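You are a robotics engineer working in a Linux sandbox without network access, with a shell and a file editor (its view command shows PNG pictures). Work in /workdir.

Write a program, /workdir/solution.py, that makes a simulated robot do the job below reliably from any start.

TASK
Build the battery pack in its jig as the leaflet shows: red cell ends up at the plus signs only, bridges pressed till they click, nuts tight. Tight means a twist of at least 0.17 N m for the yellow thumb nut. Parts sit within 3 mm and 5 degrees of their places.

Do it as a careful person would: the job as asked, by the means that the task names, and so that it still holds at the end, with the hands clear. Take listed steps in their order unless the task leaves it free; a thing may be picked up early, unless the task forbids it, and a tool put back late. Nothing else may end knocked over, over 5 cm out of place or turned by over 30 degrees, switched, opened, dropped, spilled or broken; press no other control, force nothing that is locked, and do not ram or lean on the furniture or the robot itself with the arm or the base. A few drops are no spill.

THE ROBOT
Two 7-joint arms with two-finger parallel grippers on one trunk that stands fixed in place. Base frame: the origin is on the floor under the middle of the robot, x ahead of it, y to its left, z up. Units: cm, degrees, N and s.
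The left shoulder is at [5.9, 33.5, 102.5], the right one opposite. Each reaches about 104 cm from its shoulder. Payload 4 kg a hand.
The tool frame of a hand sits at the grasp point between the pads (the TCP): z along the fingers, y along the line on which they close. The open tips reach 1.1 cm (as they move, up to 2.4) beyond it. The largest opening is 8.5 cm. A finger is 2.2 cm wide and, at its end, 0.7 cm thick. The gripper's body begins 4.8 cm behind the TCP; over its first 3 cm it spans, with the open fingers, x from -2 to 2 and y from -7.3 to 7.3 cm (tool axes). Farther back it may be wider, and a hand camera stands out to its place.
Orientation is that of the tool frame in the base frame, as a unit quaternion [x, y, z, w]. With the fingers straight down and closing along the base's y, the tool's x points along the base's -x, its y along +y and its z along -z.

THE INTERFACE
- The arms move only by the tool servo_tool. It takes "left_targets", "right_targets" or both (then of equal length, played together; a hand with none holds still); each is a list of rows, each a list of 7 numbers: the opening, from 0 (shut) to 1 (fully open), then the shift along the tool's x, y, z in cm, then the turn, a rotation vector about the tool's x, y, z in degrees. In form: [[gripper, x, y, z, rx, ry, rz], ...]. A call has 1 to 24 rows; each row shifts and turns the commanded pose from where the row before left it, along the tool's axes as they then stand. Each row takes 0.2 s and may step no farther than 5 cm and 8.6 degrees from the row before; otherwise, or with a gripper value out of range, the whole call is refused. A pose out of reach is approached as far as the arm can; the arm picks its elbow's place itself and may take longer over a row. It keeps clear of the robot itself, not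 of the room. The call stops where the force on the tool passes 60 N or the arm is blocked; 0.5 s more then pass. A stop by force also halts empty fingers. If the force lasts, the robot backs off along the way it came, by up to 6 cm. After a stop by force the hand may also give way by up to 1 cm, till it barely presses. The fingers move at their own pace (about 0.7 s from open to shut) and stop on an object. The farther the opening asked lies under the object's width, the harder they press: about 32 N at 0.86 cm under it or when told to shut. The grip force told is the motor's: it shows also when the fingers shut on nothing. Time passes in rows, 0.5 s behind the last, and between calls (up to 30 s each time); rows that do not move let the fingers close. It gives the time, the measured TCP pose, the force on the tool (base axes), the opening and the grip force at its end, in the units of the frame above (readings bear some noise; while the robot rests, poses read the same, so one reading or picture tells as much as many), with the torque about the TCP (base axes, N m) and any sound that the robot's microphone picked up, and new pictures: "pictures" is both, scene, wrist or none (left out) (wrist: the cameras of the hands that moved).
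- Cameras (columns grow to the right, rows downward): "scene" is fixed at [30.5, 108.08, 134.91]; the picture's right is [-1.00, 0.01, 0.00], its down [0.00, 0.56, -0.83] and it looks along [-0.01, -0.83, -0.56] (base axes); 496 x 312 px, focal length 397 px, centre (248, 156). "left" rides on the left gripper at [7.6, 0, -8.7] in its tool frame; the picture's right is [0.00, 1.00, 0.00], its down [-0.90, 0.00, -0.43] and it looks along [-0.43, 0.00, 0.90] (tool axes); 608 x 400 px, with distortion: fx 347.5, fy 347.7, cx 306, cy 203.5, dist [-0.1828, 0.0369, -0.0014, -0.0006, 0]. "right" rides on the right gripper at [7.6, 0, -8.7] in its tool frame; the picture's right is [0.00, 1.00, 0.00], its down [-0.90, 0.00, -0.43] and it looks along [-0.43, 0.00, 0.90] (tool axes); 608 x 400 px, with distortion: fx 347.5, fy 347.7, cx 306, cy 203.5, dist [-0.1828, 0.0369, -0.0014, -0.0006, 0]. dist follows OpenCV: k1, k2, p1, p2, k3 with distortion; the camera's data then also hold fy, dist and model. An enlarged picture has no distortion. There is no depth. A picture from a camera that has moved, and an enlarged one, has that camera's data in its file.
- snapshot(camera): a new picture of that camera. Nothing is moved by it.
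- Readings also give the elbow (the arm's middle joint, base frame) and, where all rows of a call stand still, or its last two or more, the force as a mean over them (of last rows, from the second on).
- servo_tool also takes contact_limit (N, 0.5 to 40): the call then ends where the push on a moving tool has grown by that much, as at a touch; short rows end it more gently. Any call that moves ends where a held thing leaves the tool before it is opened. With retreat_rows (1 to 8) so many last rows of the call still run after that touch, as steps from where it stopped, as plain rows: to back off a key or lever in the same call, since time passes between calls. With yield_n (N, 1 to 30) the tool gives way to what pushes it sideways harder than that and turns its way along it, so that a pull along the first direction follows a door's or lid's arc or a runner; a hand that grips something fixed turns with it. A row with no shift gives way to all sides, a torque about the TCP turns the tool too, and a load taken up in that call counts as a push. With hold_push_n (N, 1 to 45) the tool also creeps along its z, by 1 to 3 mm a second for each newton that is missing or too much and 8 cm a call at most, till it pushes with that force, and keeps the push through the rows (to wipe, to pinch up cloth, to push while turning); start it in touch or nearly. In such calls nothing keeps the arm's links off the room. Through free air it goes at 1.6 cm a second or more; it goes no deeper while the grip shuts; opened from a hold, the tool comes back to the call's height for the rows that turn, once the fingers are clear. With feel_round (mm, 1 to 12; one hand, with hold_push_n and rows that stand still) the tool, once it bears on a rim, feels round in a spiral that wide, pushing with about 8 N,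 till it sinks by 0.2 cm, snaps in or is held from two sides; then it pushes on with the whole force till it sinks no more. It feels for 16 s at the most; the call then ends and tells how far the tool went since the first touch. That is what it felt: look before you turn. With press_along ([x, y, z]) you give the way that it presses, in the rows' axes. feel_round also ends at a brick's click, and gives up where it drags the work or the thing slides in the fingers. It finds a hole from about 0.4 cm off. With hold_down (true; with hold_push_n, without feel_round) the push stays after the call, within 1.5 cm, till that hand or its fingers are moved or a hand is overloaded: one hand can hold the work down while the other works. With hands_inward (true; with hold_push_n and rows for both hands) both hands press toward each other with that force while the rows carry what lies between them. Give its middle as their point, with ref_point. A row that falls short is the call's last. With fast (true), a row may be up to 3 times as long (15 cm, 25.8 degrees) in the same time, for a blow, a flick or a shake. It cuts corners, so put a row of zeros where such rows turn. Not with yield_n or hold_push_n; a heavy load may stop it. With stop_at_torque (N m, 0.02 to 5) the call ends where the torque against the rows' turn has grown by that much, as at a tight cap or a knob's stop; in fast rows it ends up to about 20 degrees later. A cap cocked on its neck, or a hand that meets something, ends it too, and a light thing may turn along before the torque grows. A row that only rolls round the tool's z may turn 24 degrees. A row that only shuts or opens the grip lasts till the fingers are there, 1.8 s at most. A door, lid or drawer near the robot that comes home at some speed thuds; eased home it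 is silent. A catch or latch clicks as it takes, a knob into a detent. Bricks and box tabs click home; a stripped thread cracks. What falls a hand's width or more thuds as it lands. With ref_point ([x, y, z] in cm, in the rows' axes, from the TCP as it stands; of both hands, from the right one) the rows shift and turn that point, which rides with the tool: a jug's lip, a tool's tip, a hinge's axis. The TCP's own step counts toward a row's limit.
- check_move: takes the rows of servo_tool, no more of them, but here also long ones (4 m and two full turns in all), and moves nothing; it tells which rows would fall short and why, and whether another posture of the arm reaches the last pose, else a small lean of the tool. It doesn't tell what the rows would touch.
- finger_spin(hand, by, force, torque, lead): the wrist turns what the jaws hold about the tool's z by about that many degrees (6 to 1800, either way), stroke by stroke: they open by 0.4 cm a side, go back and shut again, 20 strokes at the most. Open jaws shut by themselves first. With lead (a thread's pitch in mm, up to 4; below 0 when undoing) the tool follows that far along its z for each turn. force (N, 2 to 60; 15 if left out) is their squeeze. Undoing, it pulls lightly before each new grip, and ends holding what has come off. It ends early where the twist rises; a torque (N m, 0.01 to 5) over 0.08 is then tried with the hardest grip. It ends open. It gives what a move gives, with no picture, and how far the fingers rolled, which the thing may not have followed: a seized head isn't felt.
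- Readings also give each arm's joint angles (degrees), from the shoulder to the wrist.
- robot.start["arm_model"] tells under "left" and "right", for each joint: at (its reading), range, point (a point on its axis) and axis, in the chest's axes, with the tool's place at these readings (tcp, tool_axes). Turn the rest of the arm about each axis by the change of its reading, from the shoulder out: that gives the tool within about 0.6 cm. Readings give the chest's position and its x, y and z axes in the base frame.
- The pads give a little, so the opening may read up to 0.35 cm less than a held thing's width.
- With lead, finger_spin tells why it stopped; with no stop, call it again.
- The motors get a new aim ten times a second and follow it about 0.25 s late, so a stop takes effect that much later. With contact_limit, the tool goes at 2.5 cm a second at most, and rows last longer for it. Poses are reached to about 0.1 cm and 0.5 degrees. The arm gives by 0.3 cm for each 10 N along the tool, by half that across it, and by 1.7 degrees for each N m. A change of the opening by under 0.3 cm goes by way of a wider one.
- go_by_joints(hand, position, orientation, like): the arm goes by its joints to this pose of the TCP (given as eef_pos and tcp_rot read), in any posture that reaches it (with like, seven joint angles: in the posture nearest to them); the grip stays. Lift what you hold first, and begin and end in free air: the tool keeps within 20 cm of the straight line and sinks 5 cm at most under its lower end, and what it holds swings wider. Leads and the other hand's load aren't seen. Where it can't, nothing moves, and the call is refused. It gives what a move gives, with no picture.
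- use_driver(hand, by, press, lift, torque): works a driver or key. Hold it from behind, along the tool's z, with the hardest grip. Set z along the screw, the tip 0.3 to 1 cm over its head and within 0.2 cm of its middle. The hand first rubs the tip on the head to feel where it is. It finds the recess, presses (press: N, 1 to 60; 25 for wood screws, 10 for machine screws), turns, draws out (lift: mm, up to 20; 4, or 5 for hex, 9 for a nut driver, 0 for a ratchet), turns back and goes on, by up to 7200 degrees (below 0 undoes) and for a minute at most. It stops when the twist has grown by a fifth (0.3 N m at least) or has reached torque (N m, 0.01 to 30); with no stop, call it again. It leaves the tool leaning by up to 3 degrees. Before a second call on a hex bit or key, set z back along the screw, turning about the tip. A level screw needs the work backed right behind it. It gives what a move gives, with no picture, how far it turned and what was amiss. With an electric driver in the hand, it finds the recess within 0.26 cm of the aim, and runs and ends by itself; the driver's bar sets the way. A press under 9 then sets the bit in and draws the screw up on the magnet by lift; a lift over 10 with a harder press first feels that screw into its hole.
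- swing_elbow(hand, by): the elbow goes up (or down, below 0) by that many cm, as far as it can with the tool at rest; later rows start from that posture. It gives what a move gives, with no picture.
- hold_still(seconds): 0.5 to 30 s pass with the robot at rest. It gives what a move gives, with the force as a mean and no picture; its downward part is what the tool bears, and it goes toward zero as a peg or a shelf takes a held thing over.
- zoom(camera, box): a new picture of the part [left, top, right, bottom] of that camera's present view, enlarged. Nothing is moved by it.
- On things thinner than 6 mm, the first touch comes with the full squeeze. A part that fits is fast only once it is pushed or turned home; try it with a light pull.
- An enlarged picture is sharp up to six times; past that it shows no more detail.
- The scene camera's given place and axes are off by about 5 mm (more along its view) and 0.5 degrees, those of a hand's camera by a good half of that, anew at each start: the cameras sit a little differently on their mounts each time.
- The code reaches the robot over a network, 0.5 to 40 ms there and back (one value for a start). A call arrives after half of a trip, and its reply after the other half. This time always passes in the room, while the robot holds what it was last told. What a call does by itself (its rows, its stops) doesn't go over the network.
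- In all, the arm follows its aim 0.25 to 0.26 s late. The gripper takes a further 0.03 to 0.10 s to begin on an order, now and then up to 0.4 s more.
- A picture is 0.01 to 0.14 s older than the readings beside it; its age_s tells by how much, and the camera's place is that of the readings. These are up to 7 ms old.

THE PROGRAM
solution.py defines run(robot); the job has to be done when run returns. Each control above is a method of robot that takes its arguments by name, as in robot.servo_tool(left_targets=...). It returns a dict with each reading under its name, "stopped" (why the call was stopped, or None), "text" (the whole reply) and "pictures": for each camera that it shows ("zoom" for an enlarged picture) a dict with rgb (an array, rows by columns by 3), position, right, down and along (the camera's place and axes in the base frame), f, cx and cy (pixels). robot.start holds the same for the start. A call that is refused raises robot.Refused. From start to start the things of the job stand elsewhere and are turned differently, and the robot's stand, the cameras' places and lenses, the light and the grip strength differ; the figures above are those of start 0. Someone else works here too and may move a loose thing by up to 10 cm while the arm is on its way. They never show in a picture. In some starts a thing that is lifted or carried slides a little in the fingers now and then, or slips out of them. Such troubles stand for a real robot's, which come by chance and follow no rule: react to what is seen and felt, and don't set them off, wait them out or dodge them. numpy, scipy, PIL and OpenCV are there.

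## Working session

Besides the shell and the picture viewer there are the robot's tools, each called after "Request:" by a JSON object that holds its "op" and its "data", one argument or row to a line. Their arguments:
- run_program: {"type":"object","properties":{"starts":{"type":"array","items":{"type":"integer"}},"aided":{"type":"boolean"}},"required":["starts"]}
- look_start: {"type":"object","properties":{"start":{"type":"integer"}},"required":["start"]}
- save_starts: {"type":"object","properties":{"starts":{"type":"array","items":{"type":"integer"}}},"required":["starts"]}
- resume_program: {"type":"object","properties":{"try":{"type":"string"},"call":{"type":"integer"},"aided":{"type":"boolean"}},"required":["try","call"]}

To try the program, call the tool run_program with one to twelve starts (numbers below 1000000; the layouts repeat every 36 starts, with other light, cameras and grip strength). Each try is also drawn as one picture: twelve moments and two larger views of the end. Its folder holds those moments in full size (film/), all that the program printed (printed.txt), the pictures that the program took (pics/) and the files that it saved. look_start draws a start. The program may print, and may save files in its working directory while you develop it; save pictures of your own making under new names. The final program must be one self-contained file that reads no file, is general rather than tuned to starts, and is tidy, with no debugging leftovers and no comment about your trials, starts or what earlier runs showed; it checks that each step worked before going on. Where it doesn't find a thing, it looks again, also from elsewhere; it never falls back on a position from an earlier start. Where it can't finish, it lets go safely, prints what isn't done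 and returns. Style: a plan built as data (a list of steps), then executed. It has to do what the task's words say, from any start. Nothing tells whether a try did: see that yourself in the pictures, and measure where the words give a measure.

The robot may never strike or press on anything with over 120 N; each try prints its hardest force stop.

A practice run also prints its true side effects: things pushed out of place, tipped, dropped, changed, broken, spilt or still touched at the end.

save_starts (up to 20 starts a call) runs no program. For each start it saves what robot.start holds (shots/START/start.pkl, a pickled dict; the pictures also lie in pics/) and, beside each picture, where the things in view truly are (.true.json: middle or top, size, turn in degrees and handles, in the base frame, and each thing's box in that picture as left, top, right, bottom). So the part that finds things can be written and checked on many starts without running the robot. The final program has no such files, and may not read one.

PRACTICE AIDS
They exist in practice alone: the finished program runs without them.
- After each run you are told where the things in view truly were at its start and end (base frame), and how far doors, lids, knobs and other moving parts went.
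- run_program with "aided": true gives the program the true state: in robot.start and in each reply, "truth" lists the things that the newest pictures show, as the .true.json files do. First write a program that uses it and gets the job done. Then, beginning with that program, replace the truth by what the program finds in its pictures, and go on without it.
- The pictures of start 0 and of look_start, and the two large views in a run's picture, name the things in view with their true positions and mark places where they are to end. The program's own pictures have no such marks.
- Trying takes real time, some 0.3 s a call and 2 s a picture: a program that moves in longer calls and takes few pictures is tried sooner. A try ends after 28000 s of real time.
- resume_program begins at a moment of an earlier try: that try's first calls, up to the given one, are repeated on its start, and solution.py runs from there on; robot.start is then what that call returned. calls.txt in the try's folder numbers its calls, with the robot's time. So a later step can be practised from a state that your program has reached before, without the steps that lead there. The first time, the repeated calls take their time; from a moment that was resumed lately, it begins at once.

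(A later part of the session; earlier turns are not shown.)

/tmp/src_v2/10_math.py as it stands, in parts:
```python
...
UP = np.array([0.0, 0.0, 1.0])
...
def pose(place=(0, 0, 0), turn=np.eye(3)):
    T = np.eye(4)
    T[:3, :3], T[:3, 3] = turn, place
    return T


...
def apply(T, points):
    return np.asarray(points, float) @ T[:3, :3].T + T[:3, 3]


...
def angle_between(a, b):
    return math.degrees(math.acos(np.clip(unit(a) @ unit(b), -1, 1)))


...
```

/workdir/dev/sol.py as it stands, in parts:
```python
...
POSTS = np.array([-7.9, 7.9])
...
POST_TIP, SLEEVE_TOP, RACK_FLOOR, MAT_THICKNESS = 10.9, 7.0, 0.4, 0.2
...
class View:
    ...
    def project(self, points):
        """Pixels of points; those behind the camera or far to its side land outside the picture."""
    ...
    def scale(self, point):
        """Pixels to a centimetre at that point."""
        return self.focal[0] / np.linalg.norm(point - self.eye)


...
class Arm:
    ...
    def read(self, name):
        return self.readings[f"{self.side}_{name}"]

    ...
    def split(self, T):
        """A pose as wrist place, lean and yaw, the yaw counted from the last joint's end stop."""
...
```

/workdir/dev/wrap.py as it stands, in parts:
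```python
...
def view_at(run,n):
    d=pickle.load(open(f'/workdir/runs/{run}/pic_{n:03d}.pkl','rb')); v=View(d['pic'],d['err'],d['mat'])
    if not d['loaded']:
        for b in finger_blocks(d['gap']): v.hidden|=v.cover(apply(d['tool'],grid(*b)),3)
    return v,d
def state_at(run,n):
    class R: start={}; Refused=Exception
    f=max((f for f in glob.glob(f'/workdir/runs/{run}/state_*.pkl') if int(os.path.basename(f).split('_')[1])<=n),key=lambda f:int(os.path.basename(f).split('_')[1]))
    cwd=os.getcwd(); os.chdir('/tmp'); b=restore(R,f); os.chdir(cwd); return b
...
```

View /workdir/m.png

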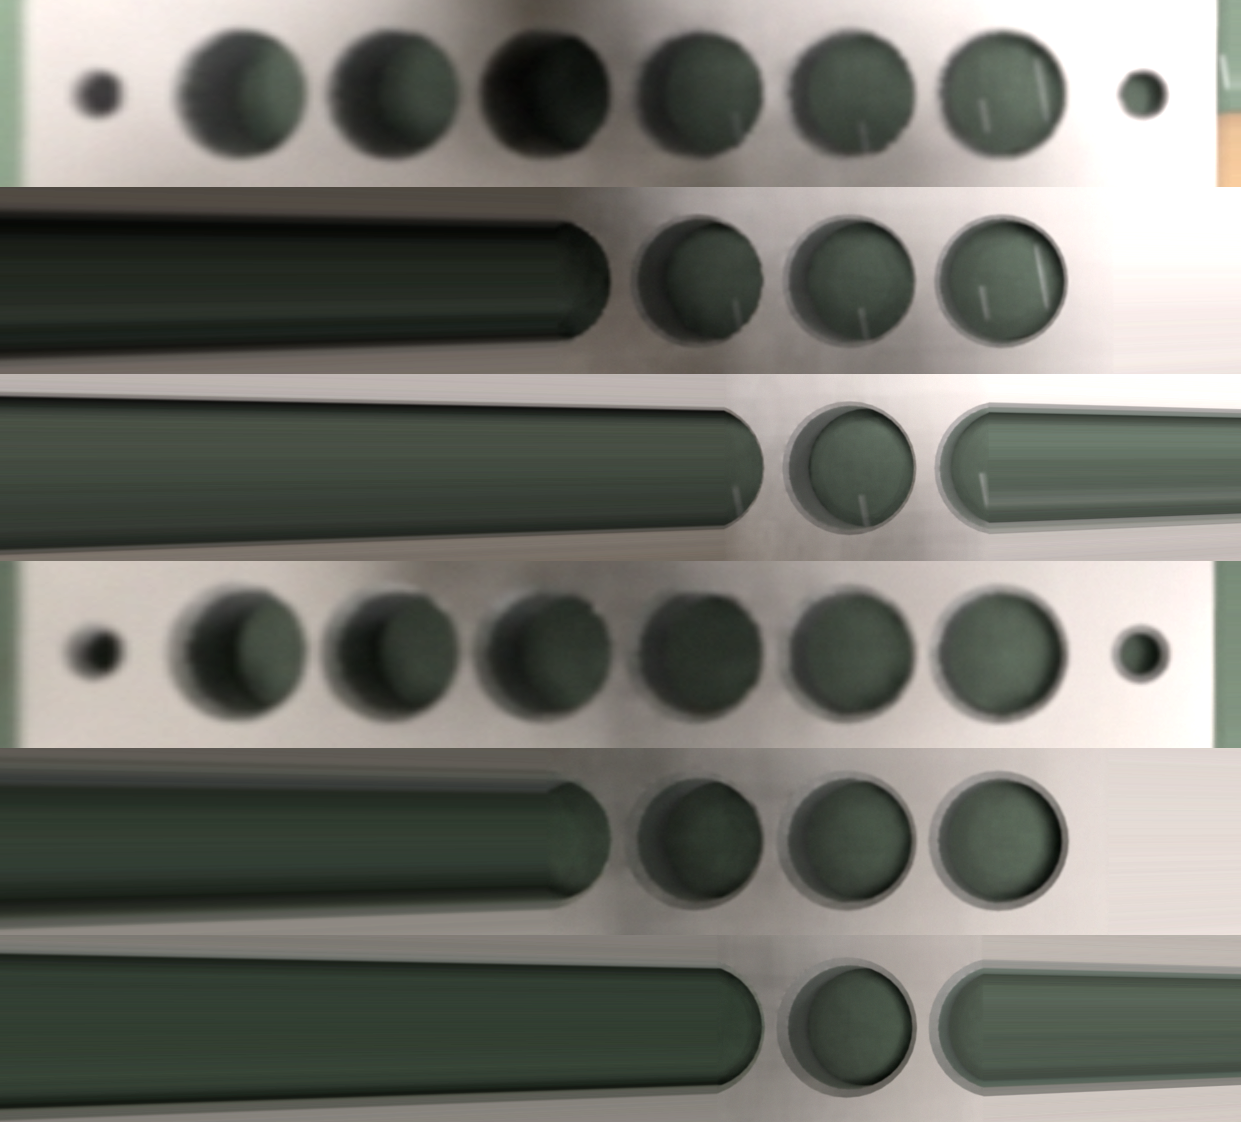

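```bash
cd /workdir && cat src/60_choose.py
```

```text
# ---------------------------------------------------------------- choosing a hand and a grip

PITCHES = (0, 7, -7, 14, -14, 22, -22, 30, -30, 38, -38, 45, -45, 52, -52, 57, 61, 65)
SKEWS = (0, 12, -12, 21, -21, 33, -33)  # shutting jaws turn a skew bridge straight
BAR_OFFSETS = (3, -3, 5.5, -5.5, 7.5, -7.5)
OPEN_BY, BARELY_OPEN_BY, RELEASE_BY = 1.3, 0.6, 0.9
ELBOW_ROOM = 2.5
EASY = 9.0
SHOVE_BY, STAND_OFF = 4.0, 0.4
# pushed at one end, the leaflet turns about the other, and its middle moves by 4 cm
LEAFLET_END, LEAFLET_TOUCH, LEAFLET_STROKE, LEAFLET_TURN = 19.0, (19.0, -0.8, 1.6), (-1.2, 8.3, 0.0), 10.5
SHOVING_FACES = ((MAX_GAP, MAX_GAP / 2), (0.0, -1.35))  # the opening, and where the finger's face then is


@dataclass
class Seat:
    """Where a part is to sit, and from how far above it is guided in."""
    pose: np.ndarray
    depth: float
    on_pack: bool = False


@dataclass
class Transfer:
    """A way to take a part and bring it to a seat; the grip is the tool's pose in the part's axes."""
    cost: float
    arm: Arm
    part: Part
    take: np.ndarray
    grip: np.ndarray
    width: float
    gap: float
    seat: Seat = None


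@dataclass
class Shove:
    """A way to push a thing aside with a finger: where the tool begins, its shift, and where the thing should end."""
    cost: float
    arm: Arm
    part: Part
    take: np.ndarray
    gap: float
    shift: np.ndarray
    goal: np.ndarray


def grip_from_above(shape, turn, pitch, along=0.0, lengthwise=False):
    """The tool's pose in the part's axes that holds it from above once it rests with this turn, and the width held."""
    R, size = tool_turn(90 * lengthwise, pitch), shape.extent(turn)
    width = size[0 if lengthwise else 1]
    lowest = shape.grip_z if upright(turn) and not lengthwise else max(0.3 - size[2] / 2, size[2] / 2 - 2.5)
    tip = R[:, 2] * (1, 1, 0) + along * bearing(90 * lengthwise) + UP * (lowest + PAD_HALF * abs(R[2, 0]))
    return pose(turn=turn.T) @ pose(tip - tip_reach(width) * R[:, 2], R), width


def resting(shape, T):
    """The turn with which a part rests the same way up as at this pose."""
    return rot(shape.side) if not upright(T) else np.eye(3) if T[2, 2] > 0 else END_OVER_END


def turn_toward(shape, T, goal):
    """The next way to rest on the way from a pose to a goal; upside down, that is on its side."""
    return rot(shape.side) if T[2, 2] * goal[2, 2] < -0.35 else resting(shape, goal)


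def backed_off(T, by):
    return T @ pose((0, 0, -by))


def cheapest(ways):
    return min((way for way in ways if way and way.cost < math.inf), key=lambda way: way.cost, default=None)


class Chooser:
    """Weighs the ways of taking and putting parts by reach, lean and room."""

    def __init__(self, bench, arms):
        self.bench, self.arms = bench, arms
        self.shunned = []
        self.tight = False

    def effort(self, arm, room, T, gap, lift, slack=0.0):
        """What it costs to work at this pose and to rise straight from it; infinite if that can't be done."""
        top = shifted(T, UP * lift)
        if not all(arm.reaches(end, -slack, 152 + 20 * slack) for end in (top, T)):
            return math.inf
        things, table = room.round_hand(T, gap)
        for above in (top, backed_off(T, 3), backed_off(T, 6)):
            things = np.minimum(things, room.round_hand(above, gap)[0])
        if min(things[:4].min() / 0.15, things[4:].min() / 0.4, table[4:].min() / 0.5,
               room.round_forearm(arm, T) / 1.5) < (0.3 if self.tight else 1.0) - 2 * slack:
            return math.inf
        failures = sum(tried is arm and gap_xy(old[:3, 3], T[:3, 3]) < 3 and turn_between(old, T) < 25
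                       for tried, old in self.shunned)
        return (angle_between(T[:3, 2], -UP) / 10 + 1.5 * ((1 - things / 1.5).clip(0) ** 2).sum() + 3 * failures
                + max(abs(arm.roll(T)) - 105, 0) / 25
                + max(np.linalg.norm(arm.wrist(top) - arm.shoulder) - arm.span + 3, 0) / 3)

    def take(self, arm, room, part, grip, width, leeway):
        """The cheapest way to get this grip on a loose part, higher by up to the leeway, or None."""
        best = None
        for skew, spin in itertools.product(SKEWS[:5 if width > 3 else 7] if part.shape is BRIDGE else (0,),
                                            part.shape.spins):
            lying = turned(part.pose, UP * skew, part.place) @ spin
            T = lying @ grip
            gap = width + (BARELY_OPEN_BY if self.tight else OPEN_BY) + 3 * abs(math.sin(math.radians(skew)))
            tips = backed_off(T, -tip_reach(width))[2, 3] - np.abs(T[2, :2]) @ (PAD_HALF, gap / 2 + 0.7)
            sunk = max(room.level + (0.08 if self.tight else 0.22) - tips, 0)
            if abs(T[2, 1]) > 0.6 or T[2, 2] > -0.45 or sunk > leeway:
                continue
            T = shifted(T, UP * sunk)
            cost = abs(skew) / 6 + sunk + 8 * abs(T[2, 1]) + 0.5 * arm.way_to(T)
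            if not best or cost < best.cost:
                cost += self.effort(arm, room, T, gap, 2.5)
                best = cheapest([best, Transfer(cost, arm, part, T, inverse(lying) @ T, width, gap)])
        return best

    def takes(self, room, part, turn, pitch, lengthwise=False):
        """The ways to take a part such that the tool leans by pitch once the part rests with this turn."""
        leeway = 0.35 if upright(part.pose) == upright(turn) else 1.0
        offsets = BAR_OFFSETS if part.shape.extent(turn)[0] > 9 else (0.7, -0.7) * (lengthwise and part.shape.round)
        for arm, along in itertools.product(self.arms, (0, *offsets)):
            way = self.take(arm, room, part, *grip_from_above(part.shape, turn, pitch, along, lengthwise), leeway)
            if way:
                yield replace(way, cost=way.cost + abs(along) / 1.5 + lengthwise)

    def best_takes(self, room, part, turn):
        """The best few ways to take a part that is then to be set down on the table with this turn."""
        ways = [way for pitch in PITCHES if pitch > -40 or part.shape is CELL and upright(turn)
                for lengthwise in {False, part.shape is BRIDGE or not upright(turn)}
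                for way in self.takes(room, part, turn, pitch, lengthwise)]
        return sorted(ways, key=lambda way: way.cost)[:8]

    def put(self, room, way, seat):
        """The cost of the best way to seat a part that is held so, and the part's pose there."""
        ways = []
        for T in (seat.pose @ spin for spin in way.part.shape.spins[:None if upright(seat.pose) else 1]):
            tool = T @ way.grip
            cost = self.effort(way.arm, room, tool, way.width + RELEASE_BY, seat.depth + 1.0)
            ways.append((cost + 0.5 * way.arm.way_to(tool, way.take)
                         + seat.on_pack * (angle_between(tool[:3, 2], -UP) / 13) ** 2, T))
        return min(ways, key=lambda way: way[0])

    def direct(self, room, part, seat, pitches=PITCHES):
        """The best transfer of a part to a seat in one go, or None."""
        if self.bench.askew(part) or part.pose[2, 2] * seat.pose[2, 2] < 0:
            return None
        best = None
        for pitch in pitches:
            if best and best.cost < abs(pitch) / 5:
                break
            for way in self.takes(room, part, resting(part.shape, seat.pose), pitch):
                if not best or way.cost < best.cost:
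                    best = cheapest([best, replace(way, cost=way.cost + self.put(room, way, seat)[0], seat=seat)])
        return best

    def rests_for(self, room, part, turn):
        """Free places on the mat where a part can wait with this turn, the nearest first."""
        bench, shape = self.bench, part.shape
        places = MAP[bench.mat_seen & (MAP[:, :2] % 4 == 0).all(1)] + UP * (bench.level + shape.extent(turn)[2] / 2)
        for place in sorted(places, key=lambda place: gap_xy(place, part.place)):
            if gap_xy(place, bench.base[:3, 3]) < 32 and any(
                    arm.reaches(pose(place + UP * 7, tool_turn(heading(arm.shoulder - place)))) for arm in self.arms):
                for yaw in range(0, 360 if not upright(turn) else 30 if shape.round else 180, 30):
                    T = flat(*place, yaw) @ pose(turn=turn)
                    if bench.on_mat(apply(T, 1.2 * shape.surface)) and room.round_part(shape, T, False) > ELBOW_ROOM:
                        yield Seat(T, 0.5)

    def onward(self, room, part, seat):
        """The best way on from a resting place: to the seat, or else a take that turns the part toward it."""
        if seat and part.pose[2, 2] * seat.pose[2, 2] > 0.9:
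            return self.direct(room, part, seat, PITCHES[:7])
        return cheapest(self.best_takes(room, part, turn_toward(part.shape, part.pose, (seat or part).pose)))

    def by_way_of_a_rest(self, room, part, seat=None):
        """The best transfer to a resting place from which a part can go on, turning it if possible; or None."""
        turns = turn_toward(part.shape, part.pose, (seat or part).pose), resting(part.shape, part.pose)
        found = []
        for turn in turns[:1 if np.allclose(*turns) else 2]:
            takes = self.best_takes(room, part, turn)
            for rest in itertools.islice(self.rests_for(room, part, turn), 400 if takes else 0):
                first = cheapest(replace(way, cost=way.cost + self.put(room, way, rest)[0], seat=rest) for way in takes)
                second = first and self.onward(room, Part(part.shape, rest.pose), seat)
                if second:
                    found.append(replace(first, cost=first.cost + second.cost))
                if len(found) > 11:
                    break
            if found:
                break
        return cheapest(found)

    def clearing(self, parts):
        """The best transfer that takes away a loose part which hems these in, or hems that one in; or None."""
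        near = [other for other in self.bench.loose
                if other not in parts and other.shape is not RACK and min(map(other.gap_to, parts)) < ELBOW_ROOM - 0.1]
        best = cheapest(self.by_way_of_a_rest(Room(self.bench, other), other) for other in near)
        return best or (self.clearing(parts + near) if near else None)

    def shove(self, room, part, toward):
        """The best way to push a part off toward a heading, if it can be taken after that; or None."""
        ahead, outline, crowd = bearing(toward), part.surface() - part.place, Room(self.bench)
        squaring = wrap(toward - heading(part.pose[:3, np.abs(part.pose[2, :3]).argmin()]), 90)
        goal = shifted(turned(part.pose, UP * squaring, part.place), SHOVE_BY * ahead)
        if any(room.round_part(part.shape, T, False) < 0.1 for T in line(part.pose, goal, 1.0, 15)):
            return None
        rear, ways = (outline @ ahead)[np.abs(outline @ bearing(toward + 90)) < 2].min() - STAND_OFF, []
        for arm, side, pitch, (gap, face) in itertools.product(self.arms, (90, -90), PITCHES, SHOVING_FACES):
            R = tool_turn(toward + side, pitch)
            tip = (part.place + R[:, 2] + (rear + face) * ahead) * (1, 1, 0) + UP * PAD_HALF * abs(R[2, 0])
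            T = pose(tip + UP * (room.level + 0.3) - tip_reach(gap) * R[:, 2], R)
            cost = (self.effort(arm, crowd, T, gap, 2.5) + abs(squaring) * max(part.shape.size) / 60
                    + self.effort(arm, room, shifted(T, SHOVE_BY * ahead), gap, 2.5))
            ways.append(Shove(cost, arm, part, T, gap, SHOVE_BY * ahead, goal))
        first = cheapest(ways)
        second = first and cheapest(self.best_takes(room, Part(part.shape, goal), resting(part.shape, goal)))
        return second and replace(first, cost=first.cost + second.cost)

    def leaflet_shove(self, parts, end):
        """The best way to push one end of the leaflet back, if one of these parts can be taken after that; or None."""
        stood, later = self.bench.leaflet, copy(self.bench)
        later.leaflet = turned(stood, UP * end * LEAFLET_TURN, apply(stood, (-end * LEAFLET_END, 0, 0)))
        if not any(self.best_takes(Room(later, part), part, resting(part.shape, part.pose)) for part in parts):
            return None
        touch, stroke = np.array([LEAFLET_TOUCH, LEAFLET_STROKE]) * (end, 1, 1) @ stood[:3, :3].T
        before, after, ways = Room(self.bench), Room(later), []
        for arm, yaw, pitch in itertools.product(self.arms, range(0, 360, 10), PITCHES):
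            R = tool_turn(yaw, pitch)
            T = pose(stood[:3, 3] + touch - tip_reach(0) * R[:, 2], R)
            cost = sum(self.effort(arm, room, shifted(T, share * stroke), 0.0, 0.0)
                       for room, share in ((before, 0), (after, 0.45), (after, 0.85)))
            ways.append(Shove(cost, arm, None, T, 0.0, stroke, later.leaflet))
        return cheapest(ways)

    def transfer(self, parts, seat):
        """The best next way to get one of these parts toward a seat, or None. Tight ways and shoves come last."""
        rooms = [(Room(self.bench, part), part) for part in parts]
        for self.tight in (False, True):
            best = cheapest(self.direct(room, part, seat) for room, part in rooms)
            if not best or best.cost > EASY:
                best = cheapest([best, *(self.by_way_of_a_rest(room, part, seat) for room, part in rooms)])
            best = best or self.clearing(parts)
            if best:
                return best
        return cheapest(self.shove(room, part, toward) for room, part in rooms for toward in range(0, 360, 8))
```

```bash
cd /workdir && cat src/70_looking.py src/30_arm.py
```

```text
# ---------------------------------------------------------------- getting about and looking

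TABLE_GUESS, SETTLING_TIME = 74.2, 0.5
OVERVIEWS = ((38, 22, 120), (42, 45, 120), (52, 10, 118), (27, 8, 120))
# the hand's turn from the outward direction, its outward lean, its distance, and how far aside it looks
BASE_VIEWS = ((60, 0, 34, 7), (115, 26, 27, -6), (180, 4, 29, 5), (245, 26, 34, -8), (300, 0, 27, 6))
CRUISING_HEIGHTS, CARRYING_HEIGHTS = (8.0, 12.5, 17.0, 23.0, 30.0), (3.2, 5.0)


class Looker:
    """Moves the hands through free air and learns the bench from their cameras."""

    def __init__(self, robot):
        self.robot = robot
        self.arms = [Arm(robot, side) for side in ("right", "left")]
        self.bench = None

    def picture(self, arm):
        arm.note(self.robot.hold_still(seconds=SETTLING_TIME))
        view = View(self.robot.snapshot(camera=arm.side)["pictures"][arm.side], arm.camera_error, arm.mat_colour)
        arm.mat_colour = view.mat
        if not arm.load:
            for block in finger_blocks(arm.gap):
                view.hidden |= view.cover(apply(arm.tool, grid(*block)), 3)
        return view

    def look(self, arm):
        return self.bench.observe(self.picture(arm))

    def raised(self, arm, room, T, gap, height):
        """T, lifted till the hand and its load are that high over the table."""
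        lowest = room.round_hand(T, gap)[1].min()
        if arm.load:
            lowest = min(lowest, apply(T, arm.load.surface())[:, 2].min() - room.level)
        return arm.within_reach(shifted(T, UP * max(height - lowest, 0)))

    def travel(self, arm, goal, gap=None):
        """Go to a pose by the lowest way that clears everything. The other hand makes room first."""
        for other in self.arms:
            if other is not arm and np.linalg.norm(other.aim[:3, 3] - other.park[:3, 3]) > 5 and goal is not arm.park:
                self.travel(other, other.park)
        if not arm.load:
            arm.keep_posture()
        room, width = Room(self.bench), max(arm.gap, gap or 0)
        ends = min(room.on_the_way(arm, T, width) for T in (arm.aim, goal))

        def spare(corners, wanted):
            route = [corners[0], *arm.route(corners)]
            poses = [T for A, B in zip(route, route[1:]) for T in line(A, B, 1.6, 9)]
            return min((room.on_the_way(arm, T, width) - wanted - 0.5 * (not arm.reaches(T, -0.3, 175)) for T in poses),
                       default=0.0)

        best = -math.inf, None
        for height in CARRYING_HEIGHTS * bool(arm.load) + CRUISING_HEIGHTS:
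            up, over = (self.raised(arm, room, T, width, height) for T in (arm.aim, goal))
            least = min(spare([up, over], 1.5), *(spare(leg, min(ends, 0.6) - 0.15)
                                                  for leg in ([arm.aim, up], [over, goal])))
            best = max(best, (least, (up, over, goal)), key=lambda way: way[0])
            if least >= 0:
                break
        if best[0] < -1.0:
            raise Trouble(f"no free way for the {arm.side} hand")
        arm.go(*best[1], gap=gap)

    def view_of(self, arm, target, turn, lean, distance, aside=0.0):
        """A pose in reach and in free air from which the hand's camera sees the target, or None."""
        outward, room = heading(target - arm.shoulder), Room(self.bench)
        upright_view = arm.viewpoint(target + aside * bearing(outward + turn + 90), outward + turn, distance)
        too_near = arm.overreach(upright_view)[1] > 0
        for degrees in range(0, -30, -4) if too_near and not lean else (*range(lean, 62, 4), -lean, -0.7 * lean):
            T = turned(upright_view, -degrees * bearing(outward + 90), target)
            if (arm.reaches(T, 1.0, 140) and room.on_the_way(arm, T, MAX_GAP) > 2.5
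                    and room.round_hand(T, MAX_GAP)[1].min() > CRUISING_HEIGHTS[0]):
                return T
        return None

    def find_base(self):
        """Look down on the table from high up till the base is found and its signs are read."""
        views, places = [], grid(np.arange(20, 100, BASE_REST.step), np.arange(-60, 70, BASE_REST.step), TABLE_GUESS)
        surroundings = Probe(ring(12.5, 0, 16), ("mat",), 0.4)
        for x, y, z in OVERVIEWS:
            for arm in self.arms:
                arm.go(arm.within_reach(pose((x, y * arm.outward, z), tool_turn(20 * arm.outward))))
                views.append(self.picture(arm))
                if arm is self.arms[0]:
                    arm.go(arm.park)
            on_mat = places[agreement(views, surroundings, places[:, None] + surroundings.points) > 0.9]
            for _, guess in spot(views, BASE_REST, on_mat, 0.4)[:2]:
                self.bench = Bench(guess)
                self.bench.find_leaflet(views + [View(self.robot.start["pictures"]["scene"])])
                T = self.view_of(arm, guess[:3, 3] + UP * SIGN_Z, BASE_VIEWS[0][0] * arm.outward, 0, 36)
                if T is not None:
                    self.travel(arm, T)
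                    base = match_signs(self.picture(arm), guess)
                    if base is not None:
                        self.bench.base = base
                        return list(zip(self.arms * len(OVERVIEWS), views))
                    self.travel(arm, arm.park)
            arm.go(arm.park)
        raise Trouble("the base was not found")

    def read_signs(self, arm):
        """Look at the base from several sides. Gives the views, and what they show of its signs."""
        views, sightings = [], []
        for shift in (0, 25):
            for turn, lean, distance, aside in BASE_VIEWS:
                target = self.bench.base[:3, 3] + UP * SIGN_Z
                T = self.view_of(arm, target, (turn + shift) * arm.outward, lean, distance, aside)
                if T is None:
                    continue
                self.travel(arm, T)
                views.append(self.picture(arm))
                base = match_signs(views[-1], self.bench.base)
                if base is not None and turn_between(base, self.bench.base) < 20:
                    numbers, pixels = sign_middles(views[-1], base)
                    if len(numbers) > 4:
                        sightings.append((views[-1], numbers, pixels))
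            if len(sightings) > 3:
                break
        if len(sightings) < 3:
            raise Trouble(f"the {arm.side} camera can't read the signs on the base")
        return [(arm, view) for view in views], sightings

    def survey(self):
        """Measure the base together with the cameras' mounts, then find the leaflet and the loose parts."""
        views, sightings = self.find_base(), []
        for arm in reversed(self.arms):
            more, signs = self.read_signs(arm)
            views, sightings = more + views, [signs, *sightings]
        for arm, found in zip(self.arms, adjust(self.bench.base, sightings)):
            arm.base, arm.camera_error = found
        self.bench.base = between(self.arms[0].base, self.arms[1].base, 0.5)
        for arm in self.arms:
            arm.base[2, 3] = self.bench.level
        for arm, view in views:
            view.correct(arm.camera_error)
        views = [view for _, view in views]
        self.bench.find_leaflet(views)
        self.bench.measure_leaflet(views)
        for view in views:
            self.bench.observe(view)

    def view_at(self, place, turns, distance):
        """A picture of a place from the first of these sides that a hand can get to, or None."""
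        arms = sorted(self.arms, key=lambda arm: gap_xy(place, arm.shoulder) + 0.3 * gap_xy(place, arm.aim[:3, 3]))
        for arm, turn in itertools.product(arms, turns):
            T = self.view_of(arm, place, turn, 0, distance)
            if T is not None:
                self.travel(arm, T, MAX_GAP)
                return self.picture(arm)
        return None

    def views_round(self, place):
        """Close pictures of a place from up to four sides."""
        for turns in ((75, 100, 50), (150, 130, 170), (215, 235, 195), (290, 265, 310)):
            view = self.view_at(place, turns, 25)
            if view:
                yield view

    def tour(self, near):
        """Pictures of the whole bench, first round a given place."""
        places = apply(self.bench.base, [(0, 0, 0), *(r * bearing(a + r) for r in (20, 38) for a in range(0, 360, 60))])
        if near is not None:
            places = [(*near[:2], self.bench.level), *sorted(places, key=lambda place: gap_xy(place, near))]
        for turns, distance in (((180, 120, 240, 70, 290), 36), ((70, 290, 120, 240, 180), 27)):
            for place in map(np.array, places):
                view = self.view_at(place, turns, distance)
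                if view:
                    yield view

    def examine(self, shape, place):
        """The part near a place, however it lies, measured from several sides; or None."""
        seen = []
        for view in self.views_round(place):
            off = {patch: np.linalg.norm(patch.middle - view.project(place)) / view.scale(place)
                   for patch in self.bench.unexplained(view, shape)}
            seen += [patch for patch in off if off[patch] == min(off.values()) < 5 + max(shape.size) / 4]
        eyes = [patch.view.eye - place for patch in seen]
        if any(angle_between(a, b) > 12 for a, b in itertools.combinations(eyes, 2)):
            T, merit = fit_anyhow(shape, seen)
            if merit > 0.35:
                return Part(shape, T, 10.0)
        return None

    def hunt(self, shape, near=None):
        """Look over the bench till a missing part of this shape is found. True if it is."""
        bench, examined = self.bench, []
        for view in self.tour(near):
            known = list(bench.loose)
            new = [part for part in bench.observe(view) if part.shape is shape and part not in known]
            bench.loose = [part for part in bench.loose if part not in new]
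            clues = [(part.place, part) for part in new] + [
                (view.ground(patch.middle, bench.level + 1.5)[0], None) for patch in bench.unexplained(view, shape)]
            for place, spotted in clues:
                fresh = all(gap_xy(place, old) > 3 for old in examined)
                if fresh and gap_xy(place, bench.base[:3, 3]) < WORK_RADIUS + 10:
                    examined.append(place)
                    part = self.examine(shape, place) or spotted
                    if part:
                        bench.loose = [old for old in bench.loose if old.shape is RACK or not old.overlaps(part)]
                        bench.loose.append(part)
                        return True
        return False

# ---------------------------------------------------------------- the arms

MAX_GAP = 8.5
ROW_CM, ROW_DEG, ROLL_DEG, MAX_ROWS = 4.5, 8.3, 23.0, 24
CARRYING_PACE = 0.6
FOLDED_REACH, LEAST_SHOULDER_ANGLE = 29.0, 11.0
ELBOW_DRIFT, OFF_THE_OTHER_ARM = 11.0, 22.0
PARK_JOINTS = [-46, 16, 0, 80, 0, 84, 0]
CAMERA_AT = np.array([7.6, 0.0, -8.7])
CAMERA_LOOKS = unit([-0.43, 0.0, 0.90])


class Arm:
    """One arm: what it can reach, and its moves as rows for the servo."""

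    def __init__(self, robot, side):
        self.robot, self.side = robot, side
        self.readings = dict(robot.start)
        self.model = model = robot.start["arm_model"][side]
        self.chest = chest = pose(robot.start["chest position"], np.array(robot.start["chest axes"]).T)
        joints = apply(chest, model["point"])
        self.shoulder = np.array([*joints[0, :2], joints[1, 2]])
        self.upper = np.linalg.norm(joints[3] - joints[1])
        self.fore = np.linalg.norm(joints[5] - joints[3])
        self.hand = np.linalg.norm(apply(chest, model["tcp"]) - joints[5])
        self.span = self.upper + self.fore - 0.6
        self.bend_limit = model["range"][5][1] - 4.0
        self.roll_sign = np.sign(np.dot(model["axis"][6], model["tool_axes"][2]))
        self.aim = self.tool
        self.opening = min(self.gap, MAX_GAP)
        self.camera_error = np.zeros(6)
        self.base = self.mat_colour = None
        self.load = None
        self.outward = np.sign(self.shoulder[1])
        self.park = pose((35, 64 * self.outward, 108), tool_turn(226 * self.outward))

    def read(self, name):
        return self.readings[f"{self.side}_{name}"]

    @property
    def tool(self):
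        return pose(self.read("eef_pos"), Rotation.from_quat(self.read("tcp_rot")).as_matrix())

    @property
    def gap(self):
        return self.read("finger_gap")

    def wrist(self, T):
        return T[:3, 3] - self.hand * T[:3, 2]

    def elbow(self, T):
        """The elbow's highest place for this pose of the tool."""
        line = self.wrist(T) - self.shoulder
        length = np.clip(np.linalg.norm(line), 12.0, self.upper + self.fore - 1e-3)
        along = (self.upper ** 2 - self.fore ** 2 + length ** 2) / (2 * length)
        line = unit(line)
        return self.shoulder + along * line + math.sqrt(self.upper ** 2 - along ** 2) * unit(UP - line[2] * line)

    def roll(self, T):
        """The last joint's angle about the tool's z: 0 with the camera away from the elbow."""
        forearm = T[:3, :3].T @ (self.wrist(T) - self.elbow(T))
        return -heading(forearm)

    def overreach(self, T):
        """How far the wrist is too far out from the shoulder, and how far too near to it or over it."""
        x, y, z = self.wrist(T) - self.shoulder
        elbow = self.upper * bearing(90 - LEAST_SHOULDER_ANGLE)
        farthest, folded, overhead = np.sqrt(np.maximum(
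            [self.span ** 2 - z ** 2, FOLDED_REACH ** 2 - z ** 2, self.fore ** 2 - (z - elbow[1]) ** 2], 0))
        return math.hypot(x, y) - farthest, max(folded, elbow[0] + overhead) - math.hypot(x, y)

    def reaches(self, T, spare=0.0, roll_limit=152.0):
        wrist = self.wrist(T)
        too_far = np.linalg.norm(wrist - self.shoulder) > self.span - spare + 1e-6
        crowded = min(gap_xy(wrist * (1, -1, 1), own) for own in (self.shoulder, self.park[:3, 3])) < OFF_THE_OTHER_ARM
        if too_far or crowded or self.overreach(T)[1] > 0.5 - 2 * min(spare, 0):
            return False
        bend = angle_between(wrist - self.elbow(T), T[:3, 2])
        return 8.0 < bend < self.bend_limit and abs(self.roll(T)) < roll_limit

    def way_to(self, T, start=None):
        """A rough measure of the way between two poses: 1 for half a metre, or for a third of a turn."""
        start = self.aim if start is None else start
        return gap_xy(T[:3, 3], start[:3, 3]) / 50 + abs(self.roll(T) - self.roll(start)) / 120

    def within_reach(self, T):
        """T, moved level toward the shoulder or away from it as far as the arm asks for."""
        far, near = np.maximum(self.overreach(T), 0)
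        return shifted(T, (near - far) * unit((self.wrist(T) - self.shoulder) * (1, 1, 0)))

    def split(self, T):
        """A pose as wrist place, lean and yaw, the yaw counted from the last joint's end stop."""
        lean = swing(-UP, T[:3, 2])
        yaw = heading((rot(-lean) @ T[:3, :3] @ FINGERS_DOWN)[:, 0])
        wrist = self.wrist(T)
        stop = heading(wrist - self.shoulder)
        if T is self.aim:
            expected = 180.0 - self.roll_sign * self.read("joint angles")[6]
        else:
            expected = 180.0 - self.roll(T)
        return np.array([*wrist, *lean, stop + expected + wrap(yaw - stop - expected)])

    def join(self, state):
        R = rot(state[3:6]) @ tool_turn(state[6])
        return pose(state[:3] + self.hand * R[:, 2], R)

    def route(self, corners):
        """Poses a row apart through the corners; the wrist goes straight and never winds up."""
        states, pace = [self.split(T) for T in corners], CARRYING_PACE if self.load else 1.0
        legs = []
        for a, b in zip(states, states[1:]):
            way = max(np.linalg.norm(self.join(b)[:3, 3] - self.join(a)[:3, 3]) / ROW_CM,
                      np.linalg.norm((b - a)[:3]) / (1.5 * ROW_CM))
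            legs.append((a, b, way / pace, np.linalg.norm((b - a)[3:]) / ROW_DEG))
        poses = []
        for a, b, way, turn in legs:
            rows = max(way, turn)
            if rows < 0.01:
                continue
            ease = min(0.5 / rows, 0.5) if way > 0.4 else 0.0
            shares = np.linspace(ease / 2, 1 - ease / 2, math.ceil(rows) + 1)
            poses += [self.within_reach(self.join(a + s * (b - a))) for s in shares if 0 < s < 1] + [self.join(b)]
        return poses

    def rows(self, poses, gap):
        rows, last = [], self.aim
        for T in poses:
            step = inverse(last) @ T
            turn = rotvec(step[:3, :3])
            rolls = np.abs(step[:3, 3]).max() < 1e-6 and np.abs(turn[:2]).max() < 1e-6
            count = max(1, math.ceil(np.linalg.norm(step[:3, 3]) / (ROW_CM + 0.4)),
                        math.ceil(np.linalg.norm(turn) / (ROLL_DEG if rolls else ROW_DEG + 0.25)))
            for i in range(count):
                shift = rot(-turn * i / count) @ step[:3, 3] / count
                rows.append([round(float(v), 5) + 0.0 for v in (gap / MAX_GAP, *shift, *(turn / count))])
            last = T
        return rows

    def note(self, reply):
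        self.readings.update(reply)
        return reply

    def follow(self, poses, gap=None, **options):
        """Go through the poses. Gives the last reply, with all that was heard in its text."""
        self.opening = self.opening if gap is None else gap
        rows, texts = self.rows(poses, self.opening), []
        for first in range(0, len(rows), MAX_ROWS):
            reply = self.note(self.robot.servo_tool(
                **{f"{self.side}_targets": rows[first:first + MAX_ROWS]}, **options))
            texts.append(reply["text"])
            if reply["stopped"]:
                break
        reply["text"] = "\n".join(texts)
        if "is now the measured one" in reply["text"] or "out of reach" in reply["text"]:
            self.aim = self.tool
        elif reply["stopped"] or "hold_push_n" in options:
            nearest = min(poses, key=lambda T: np.linalg.norm(T[:3] - self.tool[:3]))
            self.aim = self.tool if "stop_at_torque" in options else pose(self.tool[:3, 3], nearest[:3, :3])
        else:
            self.aim = between(poses[-1], self.tool, 0.7)
        if self.load and self.opening == 0 and ("left the tool" in reply["text"] or self.gap < 0.8):
            shape, self.load = self.load.shape, None
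            raise Dropped(shape, self.tool[:3, 3])
        return reply

    def go(self, *corners, gap=None):
        reply = self.follow(self.route([self.aim, *corners]) or corners[-1:], gap)
        miss = np.linalg.norm((self.tool - corners[-1])[:3, 3])
        if reply["stopped"] or miss > 2 or turn_between(self.tool, corners[-1]) > 5:
            raise FellShort(self, corners[-1], reply["stopped"] or "out of reach")

    def slide(self, T, step=1.5, **options):
        return self.follow(line(self.aim, T, step), **options)

    def tool_at(self, angles):
        """The tool's pose at these joint angles."""
        T = pose(self.model["tcp"], np.transpose(self.model["tool_axes"]))
        for joint in reversed(range(len(angles))):
            at, axis, point = (np.array(self.model[name][joint]) for name in ("at", "axis", "point"))
            T = turned(T, axis * (angles[joint] - at), point)
        return self.chest @ T

    def by_joints(self, T, **posture):
        self.note(self.robot.go_by_joints(hand=self.side, position=T[:3, 3].tolist(),
                                          orientation=Rotation.from_matrix(T[:3, :3]).as_quat().tolist(), **posture))
        self.aim = self.tool

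    def unwind(self):
        """Rise, go to the parking place by the joints, and there turn them step by step into the usual posture."""
        self.slide(self.within_reach(shifted(self.aim, UP * max((self.park - self.aim)[2, 3], 0))), 4.0)
        try:
            self.by_joints(self.park, like=PARK_JOINTS)
        except self.robot.Refused:
            self.by_joints(self.park)
            for angles in np.linspace(self.read("joint angles"), PARK_JOINTS, 7)[1:]:
                self.by_joints(self.tool_at(angles), like=angles.tolist())

    def keep_posture(self):
        """Unwind a shoulder or wrist that has flipped over, and swing a drifted elbow back up."""
        _, shoulder, _, _, _, wrist, _ = self.read("joint angles")
        with suppress(self.robot.Refused):
            if min(shoulder, wrist) < 0:
                self.unwind()
            elif np.linalg.norm(self.read("elbow") - self.elbow(self.tool)) > ELBOW_DRIFT:
                self.note(self.robot.swing_elbow(hand=self.side, by=30))
                self.aim = self.tool

    def grip(self, gap):
        return self.follow([self.aim], gap)

    def hold(self, T):
        """Note that the load is at this pose; the pads keep it in their middle."""
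        self.load.pose = inverse(self.tool) @ T
        self.load.pose[1, 3] = 0.0

    def viewpoint(self, target, yaw, distance, pitch=0.0):
        """The tool's pose from which the hand's camera has the target in its middle."""
        R = tool_turn(yaw, pitch)
        return pose(target - R @ (CAMERA_AT + distance * CAMERA_LOOKS), R)
```

```bash
cd /workdir && cat src/00_head.py src/10_math.py dev/ed.py build.sh; cat > /tmp/s.py <<'E'
import sys; sys.path.insert(0,'/workdir/dev')
from wrap import *
import re
# in-hand spacer views: is a post hole visible?
for log in sorted(glob.glob('runs/0[34][047]_*/log.txt')):
    run=log.split('/')[1]
    L=open(log).read().split('\n')
    for i,l in enumerate(L):
        if 'LOAD stay spacer' in l or ('LOAD slid spacer' in l and 'LOAD stay' not in L[i-1]):
            n=int(l[1:].split()[0]); pitch=l.split('pitch')[1].split()[0]
            try: v,d=view_at(run,n)
            except Exception as e: continue
            b=state_at(run,n); base=b.bench.base
            T=base@pose((0,0,POST_TIP+2.5)); 
            out=[]
            for x in POSTS:
                p=apply(T,(x,0,0.5)); px=v.project(p)
                out.append((px.round().astype(int).tolist(),round(v.scale(p)),round(angle_between(v.eye-p,UP))))
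            print(run,n,pitch,out)
E
python /tmp/s.py
```

```text
"""Builds the six-cell battery pack in its jig. Units: cm, degrees, N, s."""

import itertools
import math
from contextlib import suppress
from copy import copy
from dataclasses import dataclass, replace
from functools import cached_property

import cv2
import numpy as np
from scipy.optimize import least_squares
from scipy.spatial.transform import Rotation

# ---------------------------------------------------------------- poses

UP = np.array([0.0, 0.0, 1.0])
FINGERS_DOWN = np.diag([-1.0, 1.0, -1.0])


class Trouble(Exception):
    """A step did not go as planned; it may be tried again."""


class Dropped(Trouble):
    """A part has fallen near some place."""

    def __init__(self, shape, place, how="slipped out of the fingers"):
        super().__init__(f"the {shape.name} {how}")
        self.shape, self.place = shape, place


class FellShort(Trouble):
    """An arm did not get to where it was sent."""

    def __init__(self, arm, goal, why):
        super().__init__(f"the {arm.side} hand fell short: {why}")
        self.arm, self.goal = arm, goal


def unit(v):
    v = np.asarray(v, float)
    return v / np.maximum(np.linalg.norm(v, axis=-1, keepdims=True), 1e-9)


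def rot(vector):
    """The matrix of a rotation vector in degrees."""
    return cv2.Rodrigues(np.radians(np.asarray(vector, float)))[0]


def rotvec(matrix):
    return Rotation.from_matrix(matrix).as_rotvec(degrees=True)


def pose(place=(0, 0, 0), turn=np.eye(3)):
    T = np.eye(4)
    T[:3, :3], T[:3, 3] = turn, place
    return T


def flat(x, y, z, yaw=0.0):
    return pose((x, y, z), rot(UP * yaw))


def shifted(T, by):
    return pose(T[:3, 3] + by, T[:3, :3])


def inverse(T):
    return pose(-T[:3, :3].T @ T[:3, 3], T[:3, :3].T)


def apply(T, points):
    return np.asarray(points, float) @ T[:3, :3].T + T[:3, 3]


def turned(T, vector, about):
    """T turned by a rotation vector about a point, both in the base frame."""
    R = rot(vector)
    return pose(about + R @ (T[:3, 3] - about), R @ T[:3, :3])


def heading(v):
    return math.degrees(math.atan2(v[1], v[0]))


def bearing(degrees):
    return np.array([math.cos(math.radians(degrees)), math.sin(math.radians(degrees)), 0.0])


def wrap(angle, period=360.0):
    return (angle + period / 2) % period - period / 2


def angle_between(a, b):
    return math.degrees(math.acos(np.clip(unit(a) @ unit(b), -1, 1)))


def turn_between(A, B):
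    return math.degrees(math.acos(np.clip((np.sum(A[:3, :3] * B[:3, :3]) - 1) / 2, -1, 1)))


def between(A, B, share):
    vector = rotvec(B[:3, :3] @ A[:3, :3].T)
    return pose(A[:3, 3] + (B - A)[:3, 3] * share, rot(vector * share) @ A[:3, :3])


def line(A, B, step, turn=4.0):
    """Poses from A to B, without A, at most a step and a turn apart."""
    count = max(math.ceil(np.linalg.norm((B - A)[:3, 3]) / step), math.ceil(turn_between(A, B) / turn), 1)
    return [between(A, B, (i + 1) / count) for i in range(count)]


def swing(a, b):
    """The shortest rotation vector that takes direction a to direction b."""
    return unit(np.cross(a, b)) * angle_between(a, b)


def gap_xy(a, b):
    return float(np.hypot(a[0] - b[0], a[1] - b[1]))


def upright(T):
    """Whether its z points up or down rather than sideways."""
    return abs(T[2, 2]) > 0.7


def squared(T):
    """T, turned by the least that makes one of its axes stand plumb."""
    axis = T[:3, np.abs(T[2, :3]).argmax()]
    return turned(T, swing(axis * np.sign(axis[2]), UP), T[:3, 3])


def tool_turn(yaw, pitch=0.0):
    """Fingers down, the camera opposite to yaw; a pitch above 0 lifts the camera's side."""
    return rot(UP * yaw) @ FINGERS_DOWN @ rot((0, pitch, 0))
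def edit(path,*pairs):
    path='/workdir/src/'+path+'.py' if '/' not in path else path
    s=open(path).read()
    for a,b in pairs:
        if isinstance(a,tuple):
            i=s.index(a[0]); j=s.index(a[1],i) if a[1] else len(s); s=s[:i]+b+s[j:]
        else:
            assert s.count(a)==1,(path,a,s.count(a)); s=s.replace(a,b)
    open(path,'w').write(s)
#!/bin/bash
cd /workdir; python3 - <<'P'
import glob
parts=[open(f).read().strip('\n') for f in sorted(glob.glob('src/*.py'))]
open('dev/sol.py','w').write('\n\n\n'.join(parts)+'\n')
P
034_start144 181 7 [([308, 418], 16, 66), ([309, 149], 37, 23)]
034_start147 179 0 [([311, 51], 34, 1), ([306, 405], 18, 57)]
034_start148 180 0 [([303, 45], 33, 0), ([305, 398], 18, 56)]
034_start149 180 0 [([316, 27], 35, 3), ([313, 402], 19, 57)]
034_start152 199 0 [([294, 33], 35, 2), ([300, 402], 19, 57)]
034_start157 207 0 [([312, 39], 33, 1), ([311, 397], 18, 56)]
034_start169 179 0 [([304, 47], 34, 1), ([306, 403], 18, 57)]
034_start172 210 0 [([302, 26], 34, 3), ([304, 401], 19, 57)]
034_start175 197 0 [([319, 21], 34, 4), ([314, 398], 19, 56)]
034_start176 180 0 [([310, 44], 34, 1), ([309, 404], 19, 57)]
034_start177 179 0 [([293, 19], 38, 4), ([300, 416], 20, 59)]
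034_start179 179 0 [([310, 50], 33, 1), ([309, 400], 18, 57)]
040_start145 209 0 [([308, 26], 35, 2), ([304, 402], 19, 57)]
040_start150 333 0 [([306, 387], 19, 55), ([308, 25], 32, 3)]
040_start153 184 7 [([308, -80], 30, 24), ([306, 374], 23, 46)]
040_start158 239 0 [([302, 27], 34, 2), ([305, 399], 19, 57)]
040_start160 194 0 [([296, 32], 35, 3), ([302, 406], 19, 57)]
040_start163 196 0 [([310, 15], 34, 4), ([308, 396], 19, 56)]
040_start167 180 0 [([313, 39], 35, 1), ([310, 406], 19, 58)]
040_start173 209 0 [([313, 33], 34, 2), ([308, 398], 19, 57)]
040_start185 181 0 [([311, 18], 36, 4), ([310, 402], 19, 57)]
040_start188 229 0 [([310, 24], 36, 3), ([308, 406], 19, 57)]
040_start193 179 0 [([309, 38], 33, 1), ([306, 396], 18, 56)]
040_start205 207 0 [([302, 31], 34, 2), ([307, 398], 19, 57)]
044_start218 179 0 [([286, 29], 34, 3), ([298, 398], 19, 57)]
044_start223 179 0 [([301, 29], 35, 2), ([305, 404], 19, 57)]
044_start226 183 7 [([312, 381], 18, 61), ([316, 51], 37, 9)]
044_start227 210 0 [([303, 395], 18, 56), ([299, 42], 33, 1)]
044_start228 202 0 [([306, 34], 34, 2), ([304, 400], 19, 57)]
044_start231 274 0 [([297, 39], 32, 1), ([302, 393], 18, 56)]
044_start233 195 0 [([309, 29], 34, 3), ([310, 401], 19, 57)]
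044_start234 179 0 [([316, 42], 33, 2), ([308, 395], 18, 57)]
044_start236 209 0 [([313, 27], 36, 2), ([311, 405], 19, 58)]
044_start237 199 0 [([306, 31], 35, 2), ([306, 405], 19, 58)]
044_start238 201 0 [([296, 51], 32, 2), ([300, 394], 18, 56)]
044_start240 181 0 [([297, 50], 32, 1), ([303, 396], 18, 56)]
```

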